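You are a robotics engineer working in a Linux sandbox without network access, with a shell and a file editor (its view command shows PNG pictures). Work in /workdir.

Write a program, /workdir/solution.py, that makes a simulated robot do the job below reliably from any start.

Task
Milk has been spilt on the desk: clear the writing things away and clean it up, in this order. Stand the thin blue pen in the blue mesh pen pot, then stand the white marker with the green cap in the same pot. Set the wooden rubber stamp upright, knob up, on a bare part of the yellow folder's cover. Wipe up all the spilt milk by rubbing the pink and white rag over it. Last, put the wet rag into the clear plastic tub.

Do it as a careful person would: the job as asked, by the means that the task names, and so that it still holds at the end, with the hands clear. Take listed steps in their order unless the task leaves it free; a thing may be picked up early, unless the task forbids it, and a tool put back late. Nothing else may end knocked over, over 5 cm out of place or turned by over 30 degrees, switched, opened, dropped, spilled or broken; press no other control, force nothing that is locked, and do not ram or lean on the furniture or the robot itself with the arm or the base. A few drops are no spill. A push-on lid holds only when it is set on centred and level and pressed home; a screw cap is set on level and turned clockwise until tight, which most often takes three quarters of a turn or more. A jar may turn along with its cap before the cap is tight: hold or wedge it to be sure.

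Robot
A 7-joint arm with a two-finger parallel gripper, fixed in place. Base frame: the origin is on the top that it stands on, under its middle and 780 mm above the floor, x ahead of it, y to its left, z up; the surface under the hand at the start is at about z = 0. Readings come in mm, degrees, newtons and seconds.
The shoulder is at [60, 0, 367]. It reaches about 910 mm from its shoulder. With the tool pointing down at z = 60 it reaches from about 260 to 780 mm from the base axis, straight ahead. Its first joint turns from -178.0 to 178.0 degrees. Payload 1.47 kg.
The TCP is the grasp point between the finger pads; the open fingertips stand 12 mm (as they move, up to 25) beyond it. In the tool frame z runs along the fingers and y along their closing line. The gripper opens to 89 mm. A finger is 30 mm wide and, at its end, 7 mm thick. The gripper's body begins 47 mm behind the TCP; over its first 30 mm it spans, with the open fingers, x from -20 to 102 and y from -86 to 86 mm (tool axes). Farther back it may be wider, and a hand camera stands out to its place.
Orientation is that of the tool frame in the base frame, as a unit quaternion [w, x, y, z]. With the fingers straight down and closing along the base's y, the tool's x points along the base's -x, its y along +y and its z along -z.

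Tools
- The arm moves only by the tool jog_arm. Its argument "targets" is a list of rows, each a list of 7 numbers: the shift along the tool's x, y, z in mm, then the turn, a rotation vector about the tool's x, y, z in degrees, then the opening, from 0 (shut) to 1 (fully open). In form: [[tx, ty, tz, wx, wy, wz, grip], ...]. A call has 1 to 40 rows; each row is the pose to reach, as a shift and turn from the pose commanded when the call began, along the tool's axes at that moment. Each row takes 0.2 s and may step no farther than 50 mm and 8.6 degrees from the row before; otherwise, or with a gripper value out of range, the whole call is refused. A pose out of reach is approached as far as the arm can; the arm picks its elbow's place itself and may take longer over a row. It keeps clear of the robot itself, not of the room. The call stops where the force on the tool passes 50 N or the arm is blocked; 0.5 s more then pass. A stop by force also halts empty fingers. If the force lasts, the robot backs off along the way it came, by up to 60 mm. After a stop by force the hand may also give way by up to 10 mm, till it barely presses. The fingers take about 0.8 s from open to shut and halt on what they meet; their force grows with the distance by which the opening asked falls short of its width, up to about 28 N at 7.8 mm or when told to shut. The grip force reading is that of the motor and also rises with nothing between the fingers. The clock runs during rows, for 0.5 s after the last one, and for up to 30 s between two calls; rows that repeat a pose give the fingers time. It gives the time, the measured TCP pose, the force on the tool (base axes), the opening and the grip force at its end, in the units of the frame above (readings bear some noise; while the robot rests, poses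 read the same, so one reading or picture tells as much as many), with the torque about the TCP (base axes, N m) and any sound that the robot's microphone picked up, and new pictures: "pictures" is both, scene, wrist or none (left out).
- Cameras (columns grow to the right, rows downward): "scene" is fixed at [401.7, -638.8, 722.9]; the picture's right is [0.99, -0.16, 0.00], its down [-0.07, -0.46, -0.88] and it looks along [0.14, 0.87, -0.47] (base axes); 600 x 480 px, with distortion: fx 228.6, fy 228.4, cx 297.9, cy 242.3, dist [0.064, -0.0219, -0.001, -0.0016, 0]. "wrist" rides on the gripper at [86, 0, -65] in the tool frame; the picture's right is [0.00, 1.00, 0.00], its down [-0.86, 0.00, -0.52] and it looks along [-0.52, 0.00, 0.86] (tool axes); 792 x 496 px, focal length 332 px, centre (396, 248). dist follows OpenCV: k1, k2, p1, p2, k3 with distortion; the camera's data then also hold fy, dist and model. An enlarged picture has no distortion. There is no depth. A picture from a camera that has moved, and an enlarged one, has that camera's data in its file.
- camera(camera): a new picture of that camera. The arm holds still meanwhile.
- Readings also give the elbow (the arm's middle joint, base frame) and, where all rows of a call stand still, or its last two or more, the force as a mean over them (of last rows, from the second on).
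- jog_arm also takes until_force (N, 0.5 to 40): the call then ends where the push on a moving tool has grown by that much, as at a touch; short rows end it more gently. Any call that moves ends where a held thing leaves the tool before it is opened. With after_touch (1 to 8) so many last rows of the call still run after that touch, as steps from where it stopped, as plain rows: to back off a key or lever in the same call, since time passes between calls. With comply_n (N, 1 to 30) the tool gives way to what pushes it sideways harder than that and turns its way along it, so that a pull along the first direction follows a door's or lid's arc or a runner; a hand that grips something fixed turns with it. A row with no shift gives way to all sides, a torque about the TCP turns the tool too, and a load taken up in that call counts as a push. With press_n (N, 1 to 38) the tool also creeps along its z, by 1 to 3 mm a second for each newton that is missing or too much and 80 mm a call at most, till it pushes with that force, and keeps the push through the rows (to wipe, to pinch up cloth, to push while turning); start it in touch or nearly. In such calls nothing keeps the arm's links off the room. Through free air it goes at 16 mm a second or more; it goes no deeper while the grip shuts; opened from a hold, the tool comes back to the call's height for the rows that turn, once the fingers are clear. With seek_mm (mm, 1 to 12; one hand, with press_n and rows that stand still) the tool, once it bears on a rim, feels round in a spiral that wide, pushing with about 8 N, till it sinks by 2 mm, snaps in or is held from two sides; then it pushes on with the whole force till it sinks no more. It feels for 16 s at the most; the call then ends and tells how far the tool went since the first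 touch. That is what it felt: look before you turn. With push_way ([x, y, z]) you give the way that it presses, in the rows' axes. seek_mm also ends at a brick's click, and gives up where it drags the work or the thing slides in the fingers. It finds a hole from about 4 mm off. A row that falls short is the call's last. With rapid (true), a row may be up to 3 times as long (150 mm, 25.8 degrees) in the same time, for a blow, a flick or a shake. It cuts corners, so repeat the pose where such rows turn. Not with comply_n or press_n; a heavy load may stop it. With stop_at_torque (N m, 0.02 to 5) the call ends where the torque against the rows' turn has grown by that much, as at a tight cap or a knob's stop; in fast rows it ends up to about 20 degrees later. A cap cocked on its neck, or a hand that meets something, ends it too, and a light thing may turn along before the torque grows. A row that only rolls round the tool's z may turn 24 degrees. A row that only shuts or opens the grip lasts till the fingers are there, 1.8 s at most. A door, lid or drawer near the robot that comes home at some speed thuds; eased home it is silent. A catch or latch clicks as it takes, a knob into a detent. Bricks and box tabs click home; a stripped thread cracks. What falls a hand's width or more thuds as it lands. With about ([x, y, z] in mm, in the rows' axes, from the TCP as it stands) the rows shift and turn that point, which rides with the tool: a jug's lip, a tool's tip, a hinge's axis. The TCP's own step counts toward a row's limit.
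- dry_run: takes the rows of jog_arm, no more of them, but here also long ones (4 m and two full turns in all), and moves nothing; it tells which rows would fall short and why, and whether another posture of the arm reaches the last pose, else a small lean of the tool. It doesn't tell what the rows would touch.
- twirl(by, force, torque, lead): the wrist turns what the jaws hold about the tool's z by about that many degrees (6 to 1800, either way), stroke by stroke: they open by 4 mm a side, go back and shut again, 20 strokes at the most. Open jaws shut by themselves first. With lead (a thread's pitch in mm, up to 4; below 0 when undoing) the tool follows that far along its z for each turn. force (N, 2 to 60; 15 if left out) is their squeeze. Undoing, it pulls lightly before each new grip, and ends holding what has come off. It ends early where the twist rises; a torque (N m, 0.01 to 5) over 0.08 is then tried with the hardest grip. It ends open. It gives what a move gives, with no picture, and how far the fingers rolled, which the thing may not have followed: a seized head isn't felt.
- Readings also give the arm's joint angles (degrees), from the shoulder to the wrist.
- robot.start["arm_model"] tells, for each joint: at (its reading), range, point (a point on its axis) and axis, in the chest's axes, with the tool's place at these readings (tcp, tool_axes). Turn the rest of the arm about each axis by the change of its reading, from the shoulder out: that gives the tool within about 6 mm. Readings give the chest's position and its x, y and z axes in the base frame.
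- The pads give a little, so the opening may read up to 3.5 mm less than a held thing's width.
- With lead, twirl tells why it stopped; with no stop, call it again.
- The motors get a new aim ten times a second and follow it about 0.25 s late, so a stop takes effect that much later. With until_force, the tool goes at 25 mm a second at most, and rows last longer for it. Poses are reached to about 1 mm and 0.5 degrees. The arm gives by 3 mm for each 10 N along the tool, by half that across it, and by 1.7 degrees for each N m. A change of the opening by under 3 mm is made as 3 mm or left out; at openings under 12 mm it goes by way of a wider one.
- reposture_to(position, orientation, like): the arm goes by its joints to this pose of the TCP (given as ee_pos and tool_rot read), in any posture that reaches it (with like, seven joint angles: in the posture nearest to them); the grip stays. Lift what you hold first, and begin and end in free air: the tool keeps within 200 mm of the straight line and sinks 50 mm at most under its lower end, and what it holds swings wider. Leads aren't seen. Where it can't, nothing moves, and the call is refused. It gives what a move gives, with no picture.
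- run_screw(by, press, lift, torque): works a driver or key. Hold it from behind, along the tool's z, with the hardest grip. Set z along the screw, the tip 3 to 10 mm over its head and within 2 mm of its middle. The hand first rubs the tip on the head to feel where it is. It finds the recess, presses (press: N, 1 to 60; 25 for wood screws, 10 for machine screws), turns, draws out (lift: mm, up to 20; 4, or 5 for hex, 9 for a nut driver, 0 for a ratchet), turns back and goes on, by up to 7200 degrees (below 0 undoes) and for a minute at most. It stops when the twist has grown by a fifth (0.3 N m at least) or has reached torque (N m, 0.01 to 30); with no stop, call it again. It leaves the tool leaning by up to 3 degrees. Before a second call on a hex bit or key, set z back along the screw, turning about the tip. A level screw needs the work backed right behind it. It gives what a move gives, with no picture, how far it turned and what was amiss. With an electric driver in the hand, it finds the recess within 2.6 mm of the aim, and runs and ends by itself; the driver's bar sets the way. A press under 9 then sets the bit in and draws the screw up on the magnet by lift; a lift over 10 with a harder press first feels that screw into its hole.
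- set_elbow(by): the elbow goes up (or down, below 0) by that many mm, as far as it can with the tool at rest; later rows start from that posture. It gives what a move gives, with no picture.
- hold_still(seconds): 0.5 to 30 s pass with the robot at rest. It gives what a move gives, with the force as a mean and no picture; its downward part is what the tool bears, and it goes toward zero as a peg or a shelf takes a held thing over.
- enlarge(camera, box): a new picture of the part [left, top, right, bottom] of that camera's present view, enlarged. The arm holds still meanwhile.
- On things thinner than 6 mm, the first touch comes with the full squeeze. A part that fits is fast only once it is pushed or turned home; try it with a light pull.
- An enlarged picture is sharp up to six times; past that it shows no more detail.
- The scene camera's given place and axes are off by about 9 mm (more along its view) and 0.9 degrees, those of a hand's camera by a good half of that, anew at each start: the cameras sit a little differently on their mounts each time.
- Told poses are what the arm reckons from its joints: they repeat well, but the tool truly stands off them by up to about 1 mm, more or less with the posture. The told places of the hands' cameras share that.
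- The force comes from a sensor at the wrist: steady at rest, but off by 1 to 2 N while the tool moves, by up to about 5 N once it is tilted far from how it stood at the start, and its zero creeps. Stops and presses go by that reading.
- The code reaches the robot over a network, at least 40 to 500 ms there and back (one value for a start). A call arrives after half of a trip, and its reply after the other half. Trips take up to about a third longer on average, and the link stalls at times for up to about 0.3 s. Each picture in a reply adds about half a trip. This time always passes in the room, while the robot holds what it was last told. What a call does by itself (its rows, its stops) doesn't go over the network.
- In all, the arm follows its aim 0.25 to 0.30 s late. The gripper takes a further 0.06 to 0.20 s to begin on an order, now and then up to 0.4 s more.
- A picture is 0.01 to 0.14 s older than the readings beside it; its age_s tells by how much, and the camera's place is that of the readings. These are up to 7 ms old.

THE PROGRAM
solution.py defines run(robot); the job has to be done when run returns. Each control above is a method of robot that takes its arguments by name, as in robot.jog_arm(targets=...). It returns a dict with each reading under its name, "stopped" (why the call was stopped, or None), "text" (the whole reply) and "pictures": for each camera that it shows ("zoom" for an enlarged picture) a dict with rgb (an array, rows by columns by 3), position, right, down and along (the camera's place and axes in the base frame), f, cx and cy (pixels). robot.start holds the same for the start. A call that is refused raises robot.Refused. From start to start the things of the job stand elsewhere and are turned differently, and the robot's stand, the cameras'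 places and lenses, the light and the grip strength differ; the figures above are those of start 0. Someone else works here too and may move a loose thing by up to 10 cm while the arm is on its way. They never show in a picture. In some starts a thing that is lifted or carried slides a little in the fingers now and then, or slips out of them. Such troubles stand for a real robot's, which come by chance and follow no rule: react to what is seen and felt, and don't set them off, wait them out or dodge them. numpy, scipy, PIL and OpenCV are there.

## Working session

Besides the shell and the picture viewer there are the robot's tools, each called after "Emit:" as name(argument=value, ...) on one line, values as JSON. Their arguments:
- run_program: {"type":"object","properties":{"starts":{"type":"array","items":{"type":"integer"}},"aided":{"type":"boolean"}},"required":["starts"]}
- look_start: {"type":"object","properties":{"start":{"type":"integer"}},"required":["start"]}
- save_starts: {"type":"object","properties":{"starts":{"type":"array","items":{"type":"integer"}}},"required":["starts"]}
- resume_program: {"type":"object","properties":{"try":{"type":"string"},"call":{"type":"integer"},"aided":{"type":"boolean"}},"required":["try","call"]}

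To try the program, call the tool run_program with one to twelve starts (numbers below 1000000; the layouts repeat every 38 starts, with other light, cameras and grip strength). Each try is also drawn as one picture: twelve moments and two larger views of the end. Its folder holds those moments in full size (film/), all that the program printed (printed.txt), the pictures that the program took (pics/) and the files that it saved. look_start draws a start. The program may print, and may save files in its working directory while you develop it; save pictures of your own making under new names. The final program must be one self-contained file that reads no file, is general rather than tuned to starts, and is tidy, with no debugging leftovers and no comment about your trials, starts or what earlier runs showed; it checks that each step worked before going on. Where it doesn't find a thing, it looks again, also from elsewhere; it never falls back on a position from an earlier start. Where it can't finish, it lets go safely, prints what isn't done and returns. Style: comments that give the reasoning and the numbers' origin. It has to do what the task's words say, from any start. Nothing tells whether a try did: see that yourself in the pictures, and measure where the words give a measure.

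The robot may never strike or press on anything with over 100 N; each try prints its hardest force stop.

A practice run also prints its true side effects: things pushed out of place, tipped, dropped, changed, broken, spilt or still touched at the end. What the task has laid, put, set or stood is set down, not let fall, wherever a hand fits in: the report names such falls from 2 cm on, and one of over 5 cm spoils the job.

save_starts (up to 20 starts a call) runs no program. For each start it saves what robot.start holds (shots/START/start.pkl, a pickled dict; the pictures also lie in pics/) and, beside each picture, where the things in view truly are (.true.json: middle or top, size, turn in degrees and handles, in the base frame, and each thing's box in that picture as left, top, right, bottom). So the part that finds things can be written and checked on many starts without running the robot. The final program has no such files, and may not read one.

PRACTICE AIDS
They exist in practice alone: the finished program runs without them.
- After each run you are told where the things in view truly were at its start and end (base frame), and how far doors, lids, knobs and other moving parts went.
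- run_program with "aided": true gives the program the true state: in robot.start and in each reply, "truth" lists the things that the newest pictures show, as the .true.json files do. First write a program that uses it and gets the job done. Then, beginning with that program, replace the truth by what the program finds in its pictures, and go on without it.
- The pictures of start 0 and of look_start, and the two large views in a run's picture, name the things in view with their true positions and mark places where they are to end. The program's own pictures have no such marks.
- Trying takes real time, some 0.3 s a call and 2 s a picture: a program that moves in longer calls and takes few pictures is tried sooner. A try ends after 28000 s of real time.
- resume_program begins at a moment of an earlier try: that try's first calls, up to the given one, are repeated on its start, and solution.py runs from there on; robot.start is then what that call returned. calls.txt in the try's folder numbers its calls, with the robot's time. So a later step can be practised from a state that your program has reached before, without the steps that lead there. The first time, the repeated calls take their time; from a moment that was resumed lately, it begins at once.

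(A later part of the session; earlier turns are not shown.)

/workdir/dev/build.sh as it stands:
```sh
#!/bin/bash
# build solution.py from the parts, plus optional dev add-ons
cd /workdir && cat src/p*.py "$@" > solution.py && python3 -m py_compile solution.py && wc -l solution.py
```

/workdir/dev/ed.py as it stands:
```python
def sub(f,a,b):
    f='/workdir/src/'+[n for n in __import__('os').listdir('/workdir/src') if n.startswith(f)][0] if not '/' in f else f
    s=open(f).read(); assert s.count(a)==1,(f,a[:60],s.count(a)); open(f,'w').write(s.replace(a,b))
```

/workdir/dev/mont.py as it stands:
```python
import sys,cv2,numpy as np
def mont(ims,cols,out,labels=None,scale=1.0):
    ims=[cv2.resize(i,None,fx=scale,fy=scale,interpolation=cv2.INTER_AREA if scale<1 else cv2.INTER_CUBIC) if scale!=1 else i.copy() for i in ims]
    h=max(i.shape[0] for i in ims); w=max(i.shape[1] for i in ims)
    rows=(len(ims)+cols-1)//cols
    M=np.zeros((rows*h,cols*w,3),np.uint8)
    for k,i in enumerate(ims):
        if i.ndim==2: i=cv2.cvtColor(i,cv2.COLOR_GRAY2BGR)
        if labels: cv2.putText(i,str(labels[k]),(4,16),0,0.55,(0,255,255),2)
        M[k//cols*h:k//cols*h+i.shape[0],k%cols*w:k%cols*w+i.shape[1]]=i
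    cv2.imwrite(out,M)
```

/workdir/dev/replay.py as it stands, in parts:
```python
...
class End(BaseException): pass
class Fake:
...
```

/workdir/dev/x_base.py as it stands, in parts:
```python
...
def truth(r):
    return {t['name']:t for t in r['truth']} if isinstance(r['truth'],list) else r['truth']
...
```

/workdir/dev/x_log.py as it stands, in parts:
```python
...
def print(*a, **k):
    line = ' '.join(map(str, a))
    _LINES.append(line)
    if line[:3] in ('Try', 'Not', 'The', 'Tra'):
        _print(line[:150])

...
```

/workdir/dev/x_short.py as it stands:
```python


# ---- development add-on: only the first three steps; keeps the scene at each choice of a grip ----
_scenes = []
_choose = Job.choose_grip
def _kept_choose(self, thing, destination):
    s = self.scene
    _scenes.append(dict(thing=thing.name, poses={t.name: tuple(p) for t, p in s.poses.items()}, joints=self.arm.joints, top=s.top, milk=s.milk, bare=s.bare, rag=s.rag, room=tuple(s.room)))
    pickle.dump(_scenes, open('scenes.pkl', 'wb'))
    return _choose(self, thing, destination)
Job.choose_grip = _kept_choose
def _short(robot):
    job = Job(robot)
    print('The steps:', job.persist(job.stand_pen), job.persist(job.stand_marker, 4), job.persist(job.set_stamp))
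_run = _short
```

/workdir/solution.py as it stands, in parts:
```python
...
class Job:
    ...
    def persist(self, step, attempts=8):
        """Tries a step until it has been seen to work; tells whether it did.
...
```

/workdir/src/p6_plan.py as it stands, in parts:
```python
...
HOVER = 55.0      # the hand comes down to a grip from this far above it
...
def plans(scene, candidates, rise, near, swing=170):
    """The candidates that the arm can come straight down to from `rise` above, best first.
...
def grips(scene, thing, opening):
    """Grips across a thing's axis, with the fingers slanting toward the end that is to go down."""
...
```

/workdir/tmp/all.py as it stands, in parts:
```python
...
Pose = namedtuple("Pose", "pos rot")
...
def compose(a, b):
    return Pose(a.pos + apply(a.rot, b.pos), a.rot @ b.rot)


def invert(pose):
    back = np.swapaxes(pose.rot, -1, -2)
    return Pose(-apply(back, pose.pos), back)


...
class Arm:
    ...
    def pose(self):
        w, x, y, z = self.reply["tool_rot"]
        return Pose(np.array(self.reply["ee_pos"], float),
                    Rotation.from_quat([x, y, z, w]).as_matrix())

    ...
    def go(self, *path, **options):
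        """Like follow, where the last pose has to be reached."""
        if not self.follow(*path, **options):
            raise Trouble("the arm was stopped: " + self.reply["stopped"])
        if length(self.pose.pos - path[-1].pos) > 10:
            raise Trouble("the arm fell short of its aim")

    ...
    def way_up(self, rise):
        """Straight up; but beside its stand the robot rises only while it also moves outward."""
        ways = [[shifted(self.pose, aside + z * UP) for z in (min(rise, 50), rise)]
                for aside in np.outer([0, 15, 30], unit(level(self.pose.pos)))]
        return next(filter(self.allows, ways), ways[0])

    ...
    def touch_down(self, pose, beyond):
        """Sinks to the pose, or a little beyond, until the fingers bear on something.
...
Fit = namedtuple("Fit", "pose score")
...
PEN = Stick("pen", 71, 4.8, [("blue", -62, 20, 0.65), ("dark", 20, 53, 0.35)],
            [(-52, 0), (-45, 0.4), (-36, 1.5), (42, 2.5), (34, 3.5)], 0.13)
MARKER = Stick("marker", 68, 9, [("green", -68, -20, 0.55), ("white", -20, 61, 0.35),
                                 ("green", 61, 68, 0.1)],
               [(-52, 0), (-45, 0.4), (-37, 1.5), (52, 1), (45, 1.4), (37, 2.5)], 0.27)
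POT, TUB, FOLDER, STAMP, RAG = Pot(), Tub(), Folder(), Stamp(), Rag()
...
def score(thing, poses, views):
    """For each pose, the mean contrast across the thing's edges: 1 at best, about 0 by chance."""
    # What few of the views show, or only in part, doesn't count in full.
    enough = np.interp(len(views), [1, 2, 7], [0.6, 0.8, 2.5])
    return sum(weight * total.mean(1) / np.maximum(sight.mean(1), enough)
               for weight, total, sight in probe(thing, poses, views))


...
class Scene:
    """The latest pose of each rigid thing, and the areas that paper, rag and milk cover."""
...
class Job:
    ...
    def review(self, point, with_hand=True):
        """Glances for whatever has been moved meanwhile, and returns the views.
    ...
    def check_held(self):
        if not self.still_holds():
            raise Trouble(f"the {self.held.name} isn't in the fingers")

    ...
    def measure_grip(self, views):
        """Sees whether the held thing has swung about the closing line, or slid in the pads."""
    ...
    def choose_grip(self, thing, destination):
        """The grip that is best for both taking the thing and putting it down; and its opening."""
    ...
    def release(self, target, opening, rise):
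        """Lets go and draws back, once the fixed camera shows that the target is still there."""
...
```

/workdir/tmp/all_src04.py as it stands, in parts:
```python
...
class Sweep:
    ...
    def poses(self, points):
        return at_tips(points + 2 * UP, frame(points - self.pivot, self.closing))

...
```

Emit:
resume_program(try="030_start5014", call=98, aided=true)

```text
start 5014: the program ran to its end; ended at 522 s after 260 calls; force stops 0; side effects: none; picture: runs/031_start5014/film.png
truly, at the start (base frame, mm): pen middle [650.0, -22.0, 5.0], turned -4.0 degrees; pen pot middle [530.0, -88.0, 49.0], turned -92.0 degrees; marker pen middle [613.0, 111.0, 9.0], turned 124.0 degrees; rubber stamp middle [389.0, -37.0, 39.0], turned 173.0 degrees; yellow folder middle [553.0, 370.0, 25.0], turned 6.0 degrees; pink rag middle [817.0, 219.0, 8.0], its own corners [[751.0, 137.0, 1.0], [873.0, 185.0, 1.0], [892.0, 296.0, 5.0], [740.0, 297.0, 1.0]], 46% lying open; clear tub middle [478.0, 90.0, 30.0], turned 175.0 degrees; video lead middle [446.0, 307.0, 4.0]; top paper sheet middle [485.0, 339.0, 26.0], its own corners [[399.0, 224.0, 14.0], [594.0, 244.0, 16.0], [572.0, 454.0, 37.0], [377.0, 433.0, 35.0]], 100% lying open; bottom paper sheet middle [487.0, 338.0, 25.0], its own corners [[396.0, 226.0, 14.0], [592.0, 239.0, 15.0], [578.0, 450.0, 36.0], [382.0, 436.0, 35.0]], 100% lying open; middle paper sheet middle [485.0, 340.0, 26.0], its own corners [[402.0, 222.0, 14.0], [596.0, 248.0, 17.0], [567.0, 458.0, 37.0], [373.0, 431.0, 35.0]], 100% lying open; near lead plug middle [267.0, 259.0, 20.0], turned 125.0 degrees; lower blue folder cover middle [562.0, 324.0, 16.0], turned to -0.0 degrees (shut 0.0, open 178.0); lower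 blue folder middle [563.0, 323.0, 14.0], turned 4.0 degrees; upper blue folder cover middle [555.0, 339.0, 21.0], turned to -0.0 degrees (shut 0.0, open 178.0); crumpled plastic bag middle [262.0, 246.0, 4.0], its own corners [[159.0, 159.0, 7.0], [348.0, 169.0, 0.0], [366.0, 330.0, 1.0], [166.0, 328.0, 0.0]], 80% lying open
truly, at the end (base frame, mm): pen middle [466.0, -53.0, 70.0], turned -41.0 degrees; pen pot middle [474.0, -74.0, 49.0], turned -92.0 degrees; marker pen middle [539.0, -10.0, 8.0], turned 84.0 degrees; rubber stamp middle [667.0, 403.0, 70.0], turned 163.0 degrees; yellow folder middle [553.0, 370.0, 25.0], turned 6.0 degrees; pink rag middle [817.0, 219.0, 8.0], its own corners [[751.0, 137.0, 1.0], [873.0, 185.0, 1.0], [892.0, 296.0, 5.0], [740.0, 297.0, 1.0]], 46% lying open; clear tub middle [478.0, 90.0, 30.0], turned 175.0 degrees; lower blue folder cover middle [562.0, 324.0, 16.0], turned to -0.0 degrees (shut 0.0, open 178.0); lower blue folder middle [563.0, 323.0, 14.0], turned 4.0 degrees; upper blue folder cover middle [555.0, 339.0, 21.0], turned to -0.0 degrees (shut 0.0, open 178.0); upper blue folder middle [555.0, 338.0, 19.0], turned 4.0 degrees; yellow folder cover middle [553.0, 371.0, 27.0], turned to -0.0 degrees (shut 0.0, open 178.0); bottom paper sheet middle [487.0, 338.0, 25.0], its own corners [[396.0, 226.0, 14.0], [592.0, 239.0, 15.0], [578.0, 449.0, 36.0], [382.0, 436.0, 35.0]], 100% lying open; top paper sheet middle [486.0, 339.0, 26.0], its own corners [[399.0, 224.0, 14.0], [594.0, 244.0, 16.0], [572.0, 454.0, 37.0], [377.0, 433.0, 35.0]], 100% lying open; middle paper sheet middle [485.0, 340.0, 26.0], its own corners [[402.0, 222.0, 14.0], [596.0, 248.0, 17.0], [567.0, 458.0, 37.0], [373.0, 431.0, 35.0]],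 100% lying open; keyboard cord middle [680.0, 388.0, 9.0]
truly, parts that move: lower blue folder cover turns from 0 (shut) to 178 (open) degrees: -0 at the start, -0 to -0 on the way, -0 at the end; upper blue folder cover turns from 0 (shut) to 178 (open) degrees: -0 at the start, -0 to -0 on the way, -0 at the end; yellow folder cover turns from 0 (shut) to 178 (open) degrees: -0 at the start, -0 to -0 on the way, -0 at the end; computer power button slides from 0 (shut) to 2 (open) mm: -0 at the start, -0 to -0 on the way, -0 at the end; del key slides from 0 (shut) to 3 (open) mm: -0 at the start, -0 to -0 on the way, -0 at the end; down key slides from 0 (shut) to 3 (open) mm: -0 at the start, -0 to -0 on the way, -0 at the end; right shift key slides from 0 (shut) to 3 (open) mm: -0 at the start, -0 to -0 on the way, -0 at the end; enter key slides from 0 (shut) to 3 (open) mm: -0 at the start, -0 to -0 on the way, -0 at the end
Trying again: the marker can't be reached
Trying again: the marker can't be reached
Trying again: the marker can't be reached
Trying again: the marker can't be reached
Trying again: there is no way to carry the stamp
Trying again: the arm was stopped: the held thing left the tool; the commanded pose is now the measured one
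Trying again: the marker is no longer where it was
Trying again: the stamp isn't in the fingers
The steps: True False True
```

```bash
cd /workdir && grep -v "^ *[0-9]* \(camera\|enlarge\|dry_run\)" runs/031_start5014/log.txt | grep -v repostu | cut -c1-210 | awk 'NR<=22 || NR>58' | head -150
```

```text
== survey 
    2 t161 jog_arm 7  [557.1 -11.  449.4] F[-1.6 -0.2 -0.6] w88.8  
      calibration wrist [1.31, -3.74, 10.17, -0.31, -0.18, -0.47] [0.03, -0.05] 833
      calibration scene [-5.65, 2.11, 1.91, 0.22, 0.06, -0.41] [0.05, -0.04] 873
      fit pot 6v 0.68 at [475.9 -72.6  49. ] z[0.0, 0.0, 1.0] err [ 1.9  1.4 -0. ] 0.2s
      fit tub 6v 0.51 at [479.1  90.9  30. ] z[0.0, 0.0, 1.0] err [1.1 0.9 0. ] 0.3s
      fit pen 6v 0.57 at [482.9 -51.1  70.3] z[-0.1, -0.3, -0.95] err [16.9  1.9  0.3] 0.8s
      fit pen 3v 0.67 at [468.7 -51.   69.6] z[0.28, -0.2, -0.94] err [ 2.7  2.  -0.4] 0.5s
      fit marker 9v 0.86 at [540.1  -8.4   9. ] z[-0.1, -0.99, 0.0] err [1.1 1.6 1. ] 0.4s
      fit stamp 9v 0.61 at [390.5 -35.5  39. ] z[0.0, 0.0, 1.0] err [ 1.5  1.5 -0. ] 2.9s
      milk [753.5  50.3   0. ] 12056 rag [814.7 219.6   0. ] 18731
== take marker 
== choose_grip marker 
Trying again: the marker can't be reached
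== recover 
   26 t203 jog_arm 1  [454.3 -20.1 229.4] F[ 0.1 -0.3  0.5] w88.8  
== survey 
      fit pot 6v 0.70 at [476.  -72.5  49. ] z[0.0, 0.0, 1.0] err [ 2.   1.5 -0. ] 0.2s
      fit tub 6v 0.52 at [479.  91.  30.] z[0.0, 0.0, 1.0] err [1. 1. 0.] 0.3s
      fit pen 6v 0.57 at [483.  -51.   70.3] z[-0.1, -0.3, -0.95] err [17.   2.   0.3] 0.8s
      fit marker 6v 0.90 at [539.8  -8.7   9. ] z[-0.1, -0.99, 0.0] err [0.8 1.3 1. ] 0.4s
      fit stamp 6v 0.64 at [390.2 -35.5  39. ] z[0.0, 0.0, 1.0] err [ 1.2  1.5 -0. ] 1.7s
      milk [753.5  50.3   0. ] 12056 rag [814.4 219.6   0. ] 18694
== take stamp 
== choose_grip stamp 
      cost 0.1 opening 53.0 tilt 30 joints [  9.   6.   0. 149. -46.  42. -36.]
   90 t294 jog_arm 1  [362.1  84.8 333.7] F[-1.3 -0.8  0.2] w52.8  
   95 t300 jog_arm 2 {'until_force': 5} [390.6 -28.6 127.4] F[-3.  -1.9  0.8] w52.8  
   98 t302 hold_st  {'seconds': 0.5} [390.6 -28.5 127.5] F[-2.9 -2.   0.8] w52.8  
   99 t305 jog_arm 11 {'until_force': 5} [391.9 -28.1  77.4] F[-3.3 -1.9  0.7] w52.8  
  100 t307 jog_arm 5 {'until_force': 3.5} [390.5 -28.9  73. ] F[-3.  -1.8  0.5] w52.8  
  101 t308 hold_st  {'seconds': 0.5} [390.5 -28.9  73.1] F[-3.  -1.9  0.5] w52.8  
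  102 t310 jog_arm 1  [390.5 -29.1  73.3] F[-3.1 -2.   1.1] w30.8  
      TRUTH rubber stamp [389.0, -37.0, 39.0] -> [389.0, -38.0, 94.0]
  104 t311 jog_arm 4  [390.2 -29.4 127.9] F[-3.  -2.1  0. ] w30.8  
      grip stamp [20.7  0.  35.7] z[-0.68, 0.0, -0.73] [(0.54, 0.82), (0.31, 0.43)] truth [ 9.4  0.6 33.7] REGRIP from [11.9  0.  32.7]
== put  folder
Trying again: there is no way to carry the stamp
== recover 
      TRUTH rubber stamp [389.0, -38.0, 94.0] -> [389.0, -37.0, 256.0]
  108 t315 jog_arm 10  [389.6 -28.7 290.4] F[-3.4 -2.1 -0.1] w30.8  
== survey stamp
      TRUTH rubber stamp [389.0, -37.0, 256.0] -> [372.0, -6.0, 16.0]
Trying again: the arm was stopped: the held thing left the tool; the commanded pose is now the measured one
== recover 
  110 t318 jog_arm 1  [405.4  -4.  299.9] F[-2.7 -1.4  0.4] w24.8  
  111 t319 jog_arm 1  [405.4  -4.  299.9] F[-2.6 -1.5  0.4] w88.8  
== survey 
      fit pot 6v 0.70 at [475.5 -72.4  49. ] z[0.0, 0.0, 1.0] err [ 1.5  1.6 -0. ] 0.2s
      fit tub 6v 0.54 at [479.2  91.6  30. ] z[0.0, 0.0, 1.0] err [1.2 1.6 0. ] 0.3s
      fit pen 6v 0.56 at [466.5 -52.   69.3] z[-0.31, 0.18, 0.93] err [ 0.5  1.  -0.7] 0.8s
      fit marker 6v 0.83 at [539.7  -8.7   9. ] z[-0.1, -0.99, 0.0] err [0.7 1.3 1. ] 0.4s
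      fit stamp 6v 0.50 at [383.1   4.9  39. ] z[0.0, 0.0, 1.0] err [11.1 10.9 23. ] 1.7s
      fit stamp 3v 0.52 at [372.5  -6.8  15.5] z[-0.18, 0.98, 0.0] err [ 0.5 -0.8 -0.5] 0.8s
      milk [753.5  50.3   0. ] 12056 rag [814.3 220.6   0. ] 18725
== take stamp 
== choose_grip stamp 
      cost 1.4 opening 53.0 tilt 44 joints [ 27.  11.   0. 158. -85.  44.  15.]
  133 t349 jog_arm 1  [355.  120.6 194.9] F[-3.4 -2.6  1.2] w52.8  
  138 t359 jog_arm 3 {'until_force': 5} [359.7  22.8  92.1] F[-2.6 -2.4  1.2] w52.8  
      MOVED marker [(-0.12, 1.0), (0.16, 0.53)] change [0.01] err [0.7 1.3 1. ]
Trying again: the marker is no longer where it was
== recover 
  142 t362 jog_arm 8  [359.9  22.7 219.8] F[-2.7 -2.1  1.1] w52.8  
  143 t363 jog_arm 1  [359.8  22.7 219.9] F[-2.5 -2.2  1.2] w88.8  
== survey 
      fit pot 6v 0.68 at [475.9 -72.4  49. ] z[0.0, 0.0, 1.0] err [ 1.9  1.6 -0. ] 0.2s
      fit tub 6v 0.51 at [479.1  91.3  30. ] z[0.0, 0.0, 1.0] err [1.1 1.3 0. ] 0.3s
      fit pen 6v 0.58 at [482.9 -51.   70.3] z[-0.1, -0.3, -0.95] err [16.9  2.   0.3] 0.8s
      fit marker 6v 0.88 at [539.8  -8.5   9. ] z[-0.1, -1.0, 0.0] err [0.8 1.5 1. ] 0.4s
      fit stamp 6v 0.49 at [391.7   1.4  39. ] z[0.0, 0.0, 1.0] err [19.7  7.4 23. ] 1.8s
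      fit stamp 3v 0.49 at [374.   -7.   15.5] z[-0.14, 0.99, 0.0] err [ 2.  -1.  -0.5] 0.8s
      fit stamp 9v 0.49 at [391.9   2.2  39. ] z[0.0, 0.0, 1.0] err [19.9  8.2 23. ] 1.5s
      fit stamp 3v 0.53 at [380.   -6.5  39. ] z[0.0, 0.0, 1.0] err [ 8.  -0.5 23. ] 1.0s
      milk [753.5  50.3   0. ] 12056 rag [814.5 219.5   0. ] 18738
== take stamp 
== choose_grip stamp 
      cost 0.2 opening 53.0 tilt 30 joints [ 13.   9.  -0. 145. -34.  49. 151.]
  171 t400 jog_arm 1  [330.  109.3 191.9] F[-2.6 -2.1  1.2] w52.8  
  176 t407 jog_arm 2 {'until_force': 5} [381.4  -0.5 127.2] F[-3.3 -1.5  0.5] w52.8  
  179 t408 hold_st  {'seconds': 0.5} [381.4  -0.3 127.3] F[-3.3 -1.5  0.6] w52.8  
  180 t411 jog_arm 11 {'until_force': 5} [382.8  -0.4  77.7] F[-3.2 -1.7  0.5] w52.8  
  181 t413 jog_arm 5 {'until_force': 3.5} [382.3  -0.7  73. ] F[-3.2 -1.6  0.5] w52.8  
  182 t414 hold_st  {'seconds': 0.5} [382.3  -0.6  73.1] F[-3.1 -1.6  0.4] w52.8  
  183 t416 jog_arm 1  [382.8  -1.6  72.9] F[-3.3 -1.6  0.6] w0.0  
Trying again: the stamp isn't in the fingers
== recover 
  184 t418 jog_arm 1  [382.8  -1.6  72.8] F[-3.2 -1.6  0.6] w24.8  
  186 t420 jog_arm 9  [382.5  -1.2 220.6] F[-3.2 -1.6  0.5] w24.8  
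  187 t422 jog_arm 1  [382.4  -1.2 220.2] F[-3.1 -1.7  0.4] w88.8  
== survey 
      fit pot 6v 0.69 at [475.8 -72.4  49. ] z[0.0, 0.0, 1.0] err [ 1.8  1.6 -0. ] 0.2s
      fit tub 6v 0.51 at [478.7  91.2  30. ] z[0.0, 0.0, 1.0] err [0.7 1.2 0. ] 0.3s
      fit pen 6v 0.57 at [482.8 -50.9  70.3] z[-0.1, -0.3, -0.95] err [16.8  2.1  0.3] 0.9s
      fit marker 6v 0.89 at [539.8  -8.2   9. ] z[-0.1, -0.99, 0.0] err [0.8 1.8 1. ] 0.4s
      fit stamp 6v 0.49 at [384.9   1.3  39. ] z[0.0, 0.0, 1.0] err [12.9  7.3 23. ] 1.7s
      fit stamp 3v 0.50 at [374.1  -6.9  15.5] z[-0.14, 0.99, 0.0] err [ 2.1 -0.9 -0.5] 0.8s
      fit stamp 9v 0.48 at [391.2   1.8  39. ] z[0.0, 0.0, 1.0] err [19.2  7.8 23. ] 1.5s
      fit stamp 3v 0.52 at [373.2  -6.5  15.5] z[-0.13, 0.99, 0.0] err [ 1.2 -0.5 -0.5] 0.9s
      milk [753.5  50.3   0. ] 12056 rag [814.5 219.7   0. ] 18700
== take stamp 
== choose_grip stamp 
      cost 1.5 opening 53.0 tilt 44 joints [ 27.  12.  -0. 157. -81.  45.  14.]
  215 t460 jog_arm 1  [329.3 109.2 192.2] F[-2.8 -2.3  1. ] w52.8  
  220 t470 jog_arm 3 {'until_force': 5} [362.1  24.   92. ] F[-2.7 -2.3  1.3] w52.8  
  223 t472 hold_st  {'seconds': 0.5} [361.8  23.9  92.1] F[-2.8 -2.2  1.2] w52.8  
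  224 t475 jog_arm 11 {'until_force': 5} [361.4  23.6  40.5] F[-2.6 -2.   1.1] w52.8  
  225 t477 jog_arm 7 {'until_force': 3.5} [360.9  23.6  36.1] F[-2.8 -1.8  2.5] w52.8 stopped in row 7: the force on the tool changed by as much as was asked; the commanded pos 
  226 t478 hold_st  {'seconds': 0.5} [360.8  23.5  36.1] F[-2.8 -1.6  2.4] w52.8  
  227 t480 jog_arm 1  [361.6  23.6  36. ] F[-2.7 -2.1  1.3] w31.2  
      TRUTH rubber stamp [373.0, -7.0, 16.0] -> [373.0, -7.0, 70.0]
  229 t481 jog_arm 4  [361.6  23.   90.8] F[-3.  -2.3  0.5] w31.2  
      grip stamp [-9.7  0.  36.9] z[0.76, -0.0, -0.65] [(0.46, 0.65), (0.0, 0.0)] truth [-9.5 -0.  37. ]
== put  folder
      TRUTH rubber stamp [373.0, -7.0, 70.0] -> [667.0, 404.0, 105.0]
  233 t487 jog_arm 18  [653.8 381.9 137.4] F[ 2.7  1.2 -1. ] w29.6  
      grip stamp [-9.7  0.  36.9] z[0.76, -0.0, -0.65] [(0.36, 0.62), (0.56, 0.35)] truth [-11.2   0.7  39.8]
  236 t490 jog_arm 1  [655.3 380.6 136.6] F[ 3.3  1.  -0.7] w29.6  
      TRUTH rubber stamp [668.0, 403.0, 104.0] -> [668.0, 403.0, 76.0]
  237 t491 jog_arm 6 {'until_force': 5} [654.2 381.  108.8] F[ 3.   1.1 -0.9] w29.6  
  238 t493 hold_st  {'seconds': 1.0} [654.3 381.  109. ] F[ 3.1  1.1 -0.9] w29.6  
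  239 t494 jog_arm 4  [654.3 381.  109. ] F[ 3.   1.1 -0.8] w29.6  
  240 t496 jog_arm 4  [654.5 381.2 107.7] F[ 3.  1. -1.] w29.6  
  241 t497 jog_arm 4  [654.5 381.2 107.7] F[ 3.1  1.  -1. ] w29.6  
  242 t499 jog_arm 4  [654.4 381.2 106.8] F[ 3.1  1.2 -1. ] w29.6  
  243 t500 jog_arm 4  [654.4 381.2 106.8] F[ 3.   1.1 -1. ] w29.6  
  244 t502 jog_arm 4  [654.3 381.1 105.5] F[ 3.1  1.  -1. ] w29.6  
  245 t503 jog_arm 4  [654.3 381.1 105.5] F[ 3.   1.  -0.9] w29.6  
  246 t504 jog_arm 4  [654.3 381.1 105.5] F[ 2.9  1.  -0.9] w29.6  
  247 t506 jog_arm 4  [654.5 381.1 104.3] F[ 2.9  1.2 -1.1] w29.6  
  248 t507 jog_arm 4  [654.5 381.1 104.3] F[ 3.   1.2 -1. ] w29.6  
  249 t509 jog_arm 4  [654.4 381.2 103.5] F[3.1 1.1 0.2] w29.6  
  250 t510 hold_st  {'seconds': 1.0} [654.4 381.2 103.6] F[ 2.9  1.1 -0.1] w29.6  
  252 t512 jog_arm 1  [654.4 381.2 103.5] F[ 3.   1.2 -0.4] w50.4  
  253 t514 jog_arm 6  [654.6 381.5 173.2] F[ 2.9  1.1 -0.6] w50.4  
  254 t515 jog_arm 1  [654.6 381.5 173.1] F[ 3.   0.9 -0.8] w88.4  
      fit stamp 3v 0.85 at [667.8 404.7  67.4] z[0.01, -0.1, 1.0] err [ 0.8  1.7 -2.6] 1.1s
The steps: True False True
cpu 77.510146501
```

```bash
cd /workdir && cat dev/lv.py; python dev/lv.py 031_start5014 2 1 11 13
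```

```text
import sys,glob,pickle,cv2; sys.path.insert(0,'/workdir/dev')
from mont import mont
cols,sc=int(sys.argv[1]),float(sys.argv[2]); ims=[];names=[]
for a in sys.argv[3:]:
    if 'start' in a:
        L=[e for e in pickle.load(open(sorted(glob.glob(f'/workdir/runs/{a}'))[-1]+'/log.pkl','rb')) if not isinstance(e[2],str)]; run=a; continue
    p=next(iter(L[int(a)][2]['pictures'].values()))
    ims.append(cv2.resize(cv2.imdecode(p['rgb'],1)[...,::-1],None,fx=sc,fy=sc,interpolation=cv2.INTER_AREA)); names.append(f'{run} {a}')
mont(ims,cols,'/workdir/tmp/a.png',names)Traceback (most recent call last):
  File "/workdir/dev/lv.py", line 3, in <module>
    cols,sc=int(sys.argv[1]),float(sys.argv[2]); ims=[];names=[]
            ~~~^^^^^^^^^^^^^
ValueError: invalid literal for int() with base 10: '031_start5014'
```

```bash
cd /workdir && python - <<'E'
import glob,re
n=0;sl={}
for r in sorted(glob.glob('runs/0[12-3]*')):
    try: p=open(r+'/printed.txt').read()
    except: continue
    if int(r[5:8])<16: continue
    n+=1
    k=len(re.findall('left the tool',p))
    if k or 'reached' in p or 'Not done' in p:
        print(r[5:],k,'|',' / '.join(re.sub(r'Trying again: |the arm was stopped: |stopped in row \d+: |; the comm.*','',l)[:34] for l in p.splitlines())[:230])
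print(n)
E
python dev/lv.py 2 1 031_start5014 10 12
```

```text
017_start88 2 | the held thing left the tool / the held thing left the tool / the pen isn't seen where it belong / the tub is no longer where it was / The job is done.
019_start156 1 | the held thing left the tool / the rag isn't seen in the tub / The job is done.
019_start162 1 | the held thing left the tool / The job is done.
019_start187 1 | the held thing left the tool / the pen isn't seen where it belong / The job is done.
020_start214 2 | the held thing left the tool / the held thing left the tool / The job is done.
020_start221 3 | the pen isn't in the fingers / the held thing left the tool / the held thing left the tool / the held thing left the tool / The job is done.
021_start240 0 | there is no place to bring the rag / there is no place to bring the rag / there is no place to bring the rag / there is no place to bring the rag / there is no place to bring the rag / there is no place to bring the rag / there is
022_start243 1 | the held thing left the tool / The job is done.
022_start249 1 | the held thing left the tool / The job is done.
022_start253 1 | the tub is no longer where it was / the held thing left the tool / The job is done.
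022_start278 2 | the held thing left the tool / the held thing left the tool / The job is done.
023_start1011 2 | the pen is no longer where it was / the held thing left the tool / the held thing left the tool / The job is done.
028_start5001 3 | the pen isn't in the fingers / the held thing left the tool / the held thing left the tool / the held thing left the tool / the pen isn't seen where it belong / The job is done.
030_start5013 1 | the held thing left the tool / there is no way to the stamp / there is no way to the stamp / there is no way to the stamp / there is no way to the stamp / The job is done.
030_start5014 3 | the held thing left the tool / the tub is no longer where it was / the marker doesn't touch down wher / the marker isn't in the fingers / there is no way to carry the marke / the held thing left the tool / the held thing left the 
030_start5015 1 | the held thing left the tool / The job is done.
030_start5017 2 | the pen isn't in the fingers / the held thing left the tool / the held thing left the tool / The job is done.
031_start5014 1 | the marker can't be reached / the marker can't be reached / the marker can't be reached / the marker can't be reached / there is no way to carry the stamp / the held thing left the tool / the marker is no longer where it w / the s
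87Traceback (most recent call last):
  File "/workdir/dev/lv.py", line 7, in <module>
    p=next(iter(L[int(a)][2]['pictures'].values()))
StopIteration
```

```bash
cd /workdir && cat > dev/t_tight.py <<'E'
# grips for a stick in a tight spot (scenes.pkl of a run)
import sys; sys.path.insert(0,'dev')
from t_plan import *
BY={t.name:t for t in (PEN,MARKER,POT,TUB,STAMP,FOLDER)}
def load(run,k):
    d=pickle.load(open(f'runs/{run}/scenes.pkl','rb'))[k]
    S=Scene(Pose(*d['room'])); S.poses={BY[n]:Pose(*p) for n,p in d['poses'].items()}
    S.top,S.milk,S.bare,S.rag=d['top'],d['milk'],d['bare'],d['rag']
    J=Job(FakeRobot); J.eyes.scene=S; J.arm.reply=dict(J.arm.reply,**{'joint angles':d['joints']})
    return J,S,BY[d['thing']]
if __name__=='__main__':
    J,S,th=load('031_start5014',0)
    for place in range(-56,57,8):
        th.holds=[(place or 1,0)]
        out=[]
        for m in (22,13,8):
            c=grips(S,th,18+m); P=plans(S,c,HOVER,J.arm.joints)
            out.append(f"{np.isfinite(c.cost).sum():4d} {P[0].cost if P else np.inf:5.1f}")
        print(place,out)
E
python dev/t_tight.py; python dev/lv.py 2 1 031_start5014 9 11 14 16 2>&1 | tail -1; grep -n "camera" runs/031_start5014/log.txt | head -8
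```

```text
-56 ['   0   inf', '   0   inf', '   0   inf']
-48 ['   0   inf', '   0   inf', '   0   inf']
-40 ['   0   inf', '   0   inf', '   0   inf']
-32 ['   0   inf', '   0   inf', '   0   inf']
-24 ['   0   inf', '   0   inf', '   0   inf']
-16 ['   0   inf', '   0   inf', '   0   inf']
-8 ['   0   inf', '   0   inf', '   0   inf']
0 ['   0   inf', '   0   inf', '   0   inf']
8 ['  26   4.6', '  35   4.6', '  36   4.5']
16 ['  18   4.4', '  25   3.5', '  26   3.4']
24 ['   6   8.3', '  10   5.6', '  12   4.6']
32 ['   0   inf', '   2  10.7', '   4   8.6']
40 ['   0   inf', '   0   inf', '   0   inf']
48 ['   0   inf', '   0   inf', '   0   inf']
56 ['   0   inf', '   0   inf', '   0   inf']
1:    1 camera 
5:    4 camera 
7:    6 camera 
9:    8 camera 
12:   11 camera 
14:   13 camera 
17:   16 camera 
19:   18 camera 
```

```bash
cd /workdir && python - <<'E'
import sys; sys.path.insert(0,'/workdir/dev')
from ed import sub
sub('p4','''        self.holds = holds      # place along z, and its cost: near an end, for the pot is deep
''','''        # Place along z, and its cost: near an end, for the pot is deep. The middle is a last resort.
        self.holds = holds + [(place, 15) for place in (-23, -8, 8, 23)]
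''')
sub('p8','''        """The grip that is best for both taking the thing and putting it down; and its opening."""
        scene, choices = self.scene, []
        for margin, cost in ((22, 0.0), (13, 1.5)):
            opening = 2 * thing.radius + margin
            options = plans(scene, grips(scene, thing, opening), HOVER, self.arm.joints)
            for plan in options[:3]:
                grip = compose(invert(plan.pose), scene.poses[thing])
                ends = plans(scene, destination(scene, thing, grip, opening), thing.rise,
                             plan.joints, 90)
                if ends:
                    choices.append((cost + plan.cost + 0.5 * ends[0].cost, plan, opening))
''','''        """The grip that is best for both taking the thing and putting it down; and its opening.

        From a tight spot it may first have to be laid aside, by whatever grip there is room for.
        """
        scene, choices = self.scene, []
        for margin, cost in ((22, 0.0), (13, 1.5)):
            opening = 2 * thing.radius + margin
            options = plans(scene, grips(scene, thing, opening), HOVER, self.arm.joints)
            for plan in options[:3]:
                grip = compose(invert(plan.pose), scene.poses[thing])
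                for put_down, detour in ((destination, 0), (aside, 20)):
                    ends = plans(scene, put_down(scene, thing, grip, opening), thing.rise,
                                 plan.joints, 90)
                    if ends:
                        choices.append((cost + detour + plan.cost + 0.5 * ends[0].cost,
                                        plan, opening))
                        break
''')
sub('p8','''        self.check_held()
        arm.go(*arm.way_up(HOVER), speed=90)
        self.check_held()
        self.measure_grip(self.review(arm.pose.pos))
''','''        self.check_held()
        gripped = arm.pose
        arm.go(*arm.way_up(HOVER), speed=90)
        self.check_held()
        try:
            views = self.review(arm.pose.pos)
        except Trouble:      # what is out of its place may be caught in the fingers as well
            arm.touch_down(gripped, 0)
            self.release(None, opening, HOVER)
            raise
        self.measure_grip(views)
''')
E
cat >> dev/t_tight.py <<'E'
E
python - <<'E'
import sys; sys.path.insert(0,'/workdir/dev')
import os; os.chdir('/workdir')
from t_tight import *
J,S,th=load('031_start5014',0)
t0=time.process_time(); p,o=J.choose_grip(th,into_pot); print(p,o,time.process_time()-t0)
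grip=compose(invert(p.pose),S.poses.pop(th))
for d in (into_pot,aside):
    P=plans(S,d(S,th,grip,38),th.rise,p.joints,90); print(d.__name__,len(P),P[0] if P else None)
E
```

```text
Plan(cost=np.float64(19.63998903961143), index=np.int64(8855), pose=Pose(pos=array([540.79, -16.53,  26.4 ]), rot=array([[ 0.1 ,  0.99, -0.09],
       [ 0.99, -0.1 ,  0.01],
       [-0.  , -0.09, -1.  ]])), joints=array([ -2.06,  29.91,   0.  , 120.78,   0.57,  34.3 , -86.75])) 40 12.494224877
into_pot 0 None
aside 189 Plan(cost=np.float64(2.5416080451447542), index=np.int64(1104), pose=Pose(pos=array([276.96,  46.84,  26.4 ]), rot=array([[-0.5 ,  0.86, -0.08],
       [ 0.87,  0.5 , -0.04],
       [-0.  , -0.09, -1.  ]])), joints=array([ 53.33, -32.26, -51.34, 171.77, -41.11,  42.78, -78.36]))
```

```bash
cd /workdir && cat dev/t_stamp.py; cat dev/replay.py | head -60; grep -l "TRUTH rubber stamp.*, 1[0-9]\.0\]$" runs/*/log.txt; sed -n 215,310p src/p4*
```

```text
import sys; sys.path.insert(0,'dev')
from lib import *
yaws=lambda n,span=360: turn(UP,np.arange(n)*span/n)
def mark_raised(view,others):
    rows,columns=np.mgrid[0.5:view.rgb.shape[0]:2,0.5:view.rgb.shape[1]:2]
    pixels=np.dstack([columns,rows]); spots=view.on_plane(pixels); own=lookup(view.logs,pixels)
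    unlike=np.full(rows.shape,9,np.float32)
    for other in others:
        if length(other.place-view.place)<60: continue
        seen=other.sample(other.clear,spots)
        d=(own-other.sample(other.logs,spots))*seen[...,None]
        w=seen*lookup(view.clear,pixels)
        d[...,2]-=cv2.GaussianBlur(d[...,2]*w,(0,0),14)/(cv2.GaussianBlur(w,(0,0),14)+1e-3)
        d=cv2.GaussianBlur(length(cv2.GaussianBlur(d,(0,0),0.8)),(0,0),1.0)
        unlike=np.minimum(unlike,np.where(seen>0.99,d,9))
    r=np.where(unlike<9,ramp(unlike,0.07,0.18),0.3).astype(np.float32)
    view.maps['raised wood']=view.colour('wood')*cv2.resize(r,view.rgb.shape[1::-1])
class S2(Stamp):
    def edges(self,eye):
        for e in Stamp.edges(self,eye): yield e._replace(colour='raised wood')
def faces(p,V):
    out=[]
    for v in V:
        eye=apply(p.rot.T,v.place-p.pos); t=unit(eye-61*UP); F=frame(t,np.cross(t,UP+1e-3))
        pts=np.vstack([61*UP+(circle(12)*11)@F.T,61*UP+(circle(6)*5)@F.T,np.arange(25,50,4)[:,None]*UP,np.stack(combinations([-25,-15,15,25],[-10,0,10],21),-1)])
        w=p.pos+pts@p.rot.T; c=v.sample(v.clear,w)
        if c.mean()>.5: out.append([v.sample(v.colour(k),w).sum()/c.sum() for k in('wood','raised wood')])
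    return f'n{len(out)}',np.mean(out,0) if out else 0
ims=[]
for n in SURV:
    T,V=survey(n); az=T['yellow folder']['yaw']-6; ch=Chart(heading(az)*500,520,3.); line=f'{n}: '
    t0=time.time()
    for v in V: mark_raised(v,V)
    t1=time.time()
    ov=overlay(V,'raised wood',ch.points+61*UP)
    pk=peaks(ch,ov,28,20); c=np.array(T['rubber stamp']['centre']); d=length(level(pk-c))
    f=fit(S2(),spread(pk[d<25],yaws(6,180),[0,0,0]),V,SLIDING,6); g=fit(S2(),spread(pk[d>=45],yaws(6,180),[0,0,0]),V,SLIDING,20)
    print(n,'rank',np.nonzero(d<25)[0],f'true {f.score:.2f} e',(f.pose.pos-c)[:2],f"a{(bearing(f.pose.rot[:,0])-T['rubber stamp']['yaw']+90)%180-90:.0f}",*faces(f.pose,V),f'  false {g.score:.2f}',(turn(UP,-az)@g.pose.pos).round(),*faces(g.pose,V))
    if n in(50,58,72): ims+=[(V[4].maps['raised wood']*255).astype(np.uint8),(V[5].maps['raised wood']*255).astype(np.uint8)]
mont(ims,2,'tmp/a.png',scale=.8)
# replays a logged run against given sources; hooks may be added by the caller
import glob,pickle,sys,cv2,numpy as np
def load(src='/workdir/src'):
    G={}
    text=''.join(open(f).read() for f in sorted(glob.glob(src+'/p*.py')))
    name='/workdir/tmp/all_%s.py'%src.strip('/').split('/')[-1]; open(name,'w').write(text)
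    exec(compile(text,name,'exec'),G); return G
class End(BaseException): pass
class Fake:
    class Refused(Exception): pass
    def __init__(s,prefix):
        s.L=pickle.load(open(sorted(glob.glob(f'/workdir/runs/{prefix}'))[-1]+'/log.pkl','rb')); s.i=0; s.n=0; s.truth={}
        s.start=s.dec(s.L[0][2])
    def dec(s,r):
        r=dict(r); r['pictures']={k:dict(p,rgb=cv2.imdecode(p['rgb'],1)) for k,p in r['pictures'].items()}
        for t in r.get('truth') or []: s.truth[t['name']]=t
        return r
    def __getattr__(s,name):
        def call(**kw):
            s.i+=1
            if s.i>=len(s.L) or s.L[s.i][0]!=name: raise End(f'diverged at {s.i} {name}')
            r=s.L[s.i][2]
            if isinstance(r,str): raise s.Refused(r)
            s.n+=1
            return s.dec(r)
        return call
runs/020_start221/log.txt
runs/031_start5014/log.txt
def freedoms(shifts, turns):
    """The ways in which a fit may move a thing: rows of a shift and a turn, each a first step."""
    return np.array([[*s, 0, 0, 0] for s in shifts] + [[0, 0, 0, *t] for t in turns], float)


SLIDING = freedoms(4 * np.eye(3)[:2], [6 * UP])
FLOATING = freedoms(4 * np.eye(3), 4 * np.eye(3))


def fit(thing, starts, views, ways, keep=8, doubt=lambda poses: 0):
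    """Cross-entropy search: a cloud of poses round each good start draws in on its best sixth."""
    def merit(poses):
        return score(thing, poses, views) - doubt(poses)

    poses = pick(starts, np.argsort(-merit(starts))[:keep])
    random, count, size = np.random.default_rng(0), len(poses.pos), 18 * len(ways)
    mean, cloud = np.zeros((count, 1, len(ways))), np.tile(np.eye(len(ways)), (count, 1, 1))

    def moved(steps):
        moves = steps @ ways
        turns = turn(moves[..., 3:], length(moves[..., 3:]))
        return Pose((poses.pos[:, None] + moves[..., :3]).reshape(-1, 3),
                    (turns @ poses.rot[:, None]).reshape(-1, 3, 3))

    for rounds in range(3 * len(ways)):
        steps = random.normal(size=(len(mean), size, len(ways))) @ np.linalg.cholesky(cloud).mT
        scores = merit(moved(mean + steps)).reshape(-1, size)
        best = np.take_along_axis(steps, np.argsort(-scores)[:, :size // 6, None], 1)
        mean = mean + best.mean(1, keepdims=True)
        cloud = 0.4 * cloud + 0.6 * best.mT @ best / (size // 6)
        if rounds == 3:      # by now the two best clouds have shown themselves
            left = np.argsort(-scores.max(1))[:2]
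            poses, mean, cloud = pick(poses, left), mean[left], cloud[left]
    scores = merit(moved(mean))
    return Fit(pick(moved(mean), scores.argmax()), scores.max())


def fit_in_pot(stick, pot, views):
    """The likeliest of all the ways in which a stick can stand in the pot.

    The pen's blue is lost against the pot's, so a stroke of its colour also counts where it is
    darker than both its sides. A view counts as far as it shows the stick from the side.
    """
    disc = (35 - stick.radius) * np.vstack([k / 4 * circle(max(6 * k, 1)) for k in range(5)])
    mouth = np.vstack([disc[:37], (37 - stick.radius) * circle(60)]) + (POT.height - 2) * UP
    foot, top, sign = combinations(range(len(disc)), range(len(mouth)), [1, -1])
    upward = unit(mouth[top] - disc[foot])
    poses = Pose(pot.pos + disc[foot] + 3 * UP + stick.half * upward,
                 frame(sign[:, None] * upward, np.array([0, 1.0, 0])))
    scores, axes = stick.pot_allowance, poses.rot[:, None, :, 2]
    for colour, begin, end, _ in stick.bands:
        middle = poses.pos[:, None] + np.arange(begin + 4, end, 8.0)[:, None] * axes
        total, sight = 0, 0
        for view in views:
            side, pixels = np.cross(axes, unit(view.place - middle)), view.pixel(middle)
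            across = view.pixel(middle + stick.radius * unit(side)) - pixels
            maps = np.dstack([view.colour(colour), view.logs[..., 2]])
            left, right, *inner = (lookup(maps, pixels + radii * across)
                                   for radii in (-1.55, 1.55, -0.5, 0.5))
            share, light = np.moveaxis(np.mean(inner, 0), -1, 0)
            steps = [np.maximum(share - beside[..., 0],
                                share * ramp(beside[..., 1] - light, 0, 0.25))
                     for beside in (left, right)]
            seen = lookup(view.clear, pixels) * ramp(length(side), 0.1, 0.45)
            total, sight = total + (np.minimum(*steps) * seen).mean(1), sight + seen.mean(1)
        scores = scores + total / np.maximum(sight, 1.3) / len(stick.bands)
    return Fit(pick(poses, scores.argmax()), scores.max())


def overlay(views, colour, points):
    """How far the views that see these points agree that they have the colour."""
    total = sum(view.sample(view.colour(colour), points) for view in views)
    return total / np.maximum(sum(view.sample(view.clear, points) for view in views), 1)


def peaks(chart, values, size, count):
    """The places of the strongest patches of about this size."""
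    values = blur(values, size / chart.step / 3)
    rows, columns = np.nonzero((values >= cv2.dilate(values, chart.disc(size))) & (values > 0.05))
    best = np.argsort(-values[rows, columns])[:count]
    return chart.point(columns[best], rows[best])


def patches(mask):
    """The connected parts of a mask, largest first."""
    labels, count = ndimage.label(mask)
    return [labels == i + 1 for i in np.argsort(-np.bincount(labels.ravel())[1:])[:min(count, 12)]]


def spread(points, rots, anchors=0):
    """Poses of all these orientations that bring a place along the thing's z to each point."""
    point, rot, anchor = combinations(np.arange(len(points)), np.arange(len(rots)), anchors)
    return Pose(points[point] - anchor[:, None] * rots[rot, :, 2], rots[rot])
```

```bash
cd /workdir && nproc && cat > dev/t_lying.py <<'E'
# raw scores of the upright and the lying stamp, in replays of logged runs (each with its own sources)
import sys,os; sys.path.insert(0,'/workdir/dev')
from replay import *
os.chdir('/workdir/tmp')
run=sys.argv[1]; text=open(f'/workdir/runs/{run}/solution.py').read()
short='x_short' if '_short' in text else ''
text=text.split('# ---- development add-on')[0]
G={'print':lambda *a,**k:None}; exec(compile(text,'s','exec'),G)
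R=Fake(run); S=G['Scene']; old=S.fits; STAMP=G['STAMP']; count=[0]
def fits(self,thing,views):
    out=old(self,thing,views)
    if thing is STAMP:
        t=R.truth.get('rubber stamp'); c=np.array(t['centre']) if t else np.zeros(3)
        def best(lying):
            f=[(v+0.1*lying,p) for p,v in out if (p.rot[2,2]<.5)==lying]
            if not f: return '-'
            v,p=max(f,key=lambda e:e[0]); return f"{v:.2f} e{np.linalg.norm(p.pos+39*p.rot[:,2]-c):3.0f}"
        print(run,R.n,f'{len(views)}v z{c[2]:.0f} up',best(False),'lying',best(True),flush=True)
        count[0]+=1
        if count[0]>=int(sys.argv[2]): raise End()
    return out
S.fits=fits
try:
    if short:
        j=G['Job'](R); j.persist(j.stand_pen), j.persist(j.stand_marker, 4), j.persist(j.set_stamp)
    else: G['run'](R)
except End: pass
E
(python dev/t_lying.py 031_start5014 30 > tmp/l1.txt 2>&1 &  python dev/t_lying.py 020_start221 30 > tmp/l2.txt 2>&1 & 
for r in $(ls runs | grep -E '^02[0-2]_' | grep -v 221); do echo $r; done | xargs -P 3 -I{} python dev/t_lying.py {} 1 > tmp/l3.txt 2>&1; wait); cat tmp/l1.txt tmp/l2.txt tmp/l3.txt
```

```text
2
031_start5014 25 9v z39 up 0.61 e  2 lying 0.42 e 38
031_start5014 41 6v z39 up 0.64 e  2 lying 0.46 e 37
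031_start5014 57 6v z39 up 0.63 e  2 lying 0.44 e 37
031_start5014 73 6v z39 up 0.63 e  2 lying 0.41 e443
031_start5014 89 6v z39 up 0.63 e  2 lying 0.45 e 38
031_start5014 126 6v z16 up 0.50 e 28 lying 0.48 e  7
031_start5014 132 3v z16 up 0.49 e 26 lying 0.62 e  1
031_start5014 158 6v z16 up 0.49 e 31 lying 0.57 e  1
031_start5014 164 3v z16 up 0.49 e 31 lying 0.59 e  2
031_start5014 164 9v z16 up 0.49 e 31 lying 0.57 e  1
031_start5014 170 3v z16 up 0.53 e 24 lying 0.60 e  1
031_start5014 202 6v z16 up 0.49 e 27 lying 0.57 e  1
031_start5014 208 3v z16 up 0.47 e 23 lying 0.60 e  2
031_start5014 208 9v z16 up 0.48 e 31 lying 0.56 e  1
031_start5014 214 3v z16 up 0.52 e 24 lying 0.62 e  1
031_start5014 260 3v z70 up 0.85 e  3 lying 0.50 e 27
020_start221 19 6v z39 up 0.71 e  0 lying 0.37 e533
020_start221 48 6v z39 up 0.71 e  1 lying 0.39 e533
020_start221 79 6v z39 up 0.69 e  0 lying 0.38 e545
020_start221 110 6v z39 up 0.70 e  0 lying 0.37 e535
020_start221 245 6v z16 up 0.37 e 37 lying 0.39 e 14
020_start221 251 3v z16 up 0.48 e 38 lying 0.67 e  1
020_start221 301 3v z62 up 0.81 e  2 lying 0.51 e 27
020_start221 383 6v z62 up 0.74 e  5 lying 0.45 e 30
020_start195 19 6v z39 up 0.72 e  1 lying 0.43 e 45
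020_start192 19 6v z39 up 0.69 e  0 lying 0.48 e 35
020_start191 19 6v z39 up 0.75 e  1 lying 0.49 e 26
020_start214 19 6v z39 up 0.69 e  2 lying 0.51 e 29
020_start218 21 6v z39 up 0.70 e  4 lying 0.46 e 28
020_start216 19 6v z39 up 0.72 e  3 lying 0.47 e 25
020_start226 19 6v z39 up 0.64 e  1 lying 0.46 e 35
021_start234 19 6v z39 up 0.71 e  0 lying 0.52 e 26
021_start228 19 6v z39 up 0.69 e  1 lying 0.53 e 25
021_start237 19 6v z39 up 0.73 e  2 lying 0.48 e 38
021_start239 19 6v z39 up 0.76 e  1 lying 0.45 e 43
021_start240 21 6v z39 up 0.69 e  1 lying 0.44 e513
021_start241 19 6v z39 up 0.63 e  1 lying 0.42 e 42
021_start242 21 6v z39 up 0.73 e  1 lying 0.43 e 27
021_start263 19 6v z39 up 0.72 e  2 lying 0.40 e 45
022_start243 19 6v z39 up 0.72 e  0 lying 0.51 e 25
022_start244 19 6v z39 up 0.72 e  3 lying 0.36 e594
022_start245 19 6v z39 up 0.71 e  1 lying 0.40 e 38
022_start249 19 6v z39 up 0.69 e  1 lying 0.37 e282
022_start250 21 6v z39 up 0.68 e  1 lying 0.46 e 27
022_start253 19 6v z39 up 0.74 e  1 lying 0.44 e 25
022_start255 19 6v z39 up 0.71 e  1 lying 0.51 e 27
022_start278 19 6v z39 up 0.64 e  1 lying 0.41 e 29
```

```bash
cd /workdir && python - <<'E'
import sys; sys.path.insert(0,'/workdir/dev')
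from ed import sub
sub('p5','''        # An unusual way of resting has to earn its place by a clearly better score.
        if thing is STAMP:
            return [Fit(pose, value - 0.1 * (pose.rot[2, 2] < 0.5)) for pose, value in fits]
        if isinstance(thing, Stick) and not any(each.score > 0.7 for each in fits):
            if len(views) > 1:
''','''        if isinstance(thing, Stick) and not any(each.score > 0.7 for each in fits):
            if len(views) > 1:      # with more freedom, a fit has to score clearly better
''')
E
dev/build.sh dev/x_log.py dev/x_short.py
```

```text
2527 solution.py
```

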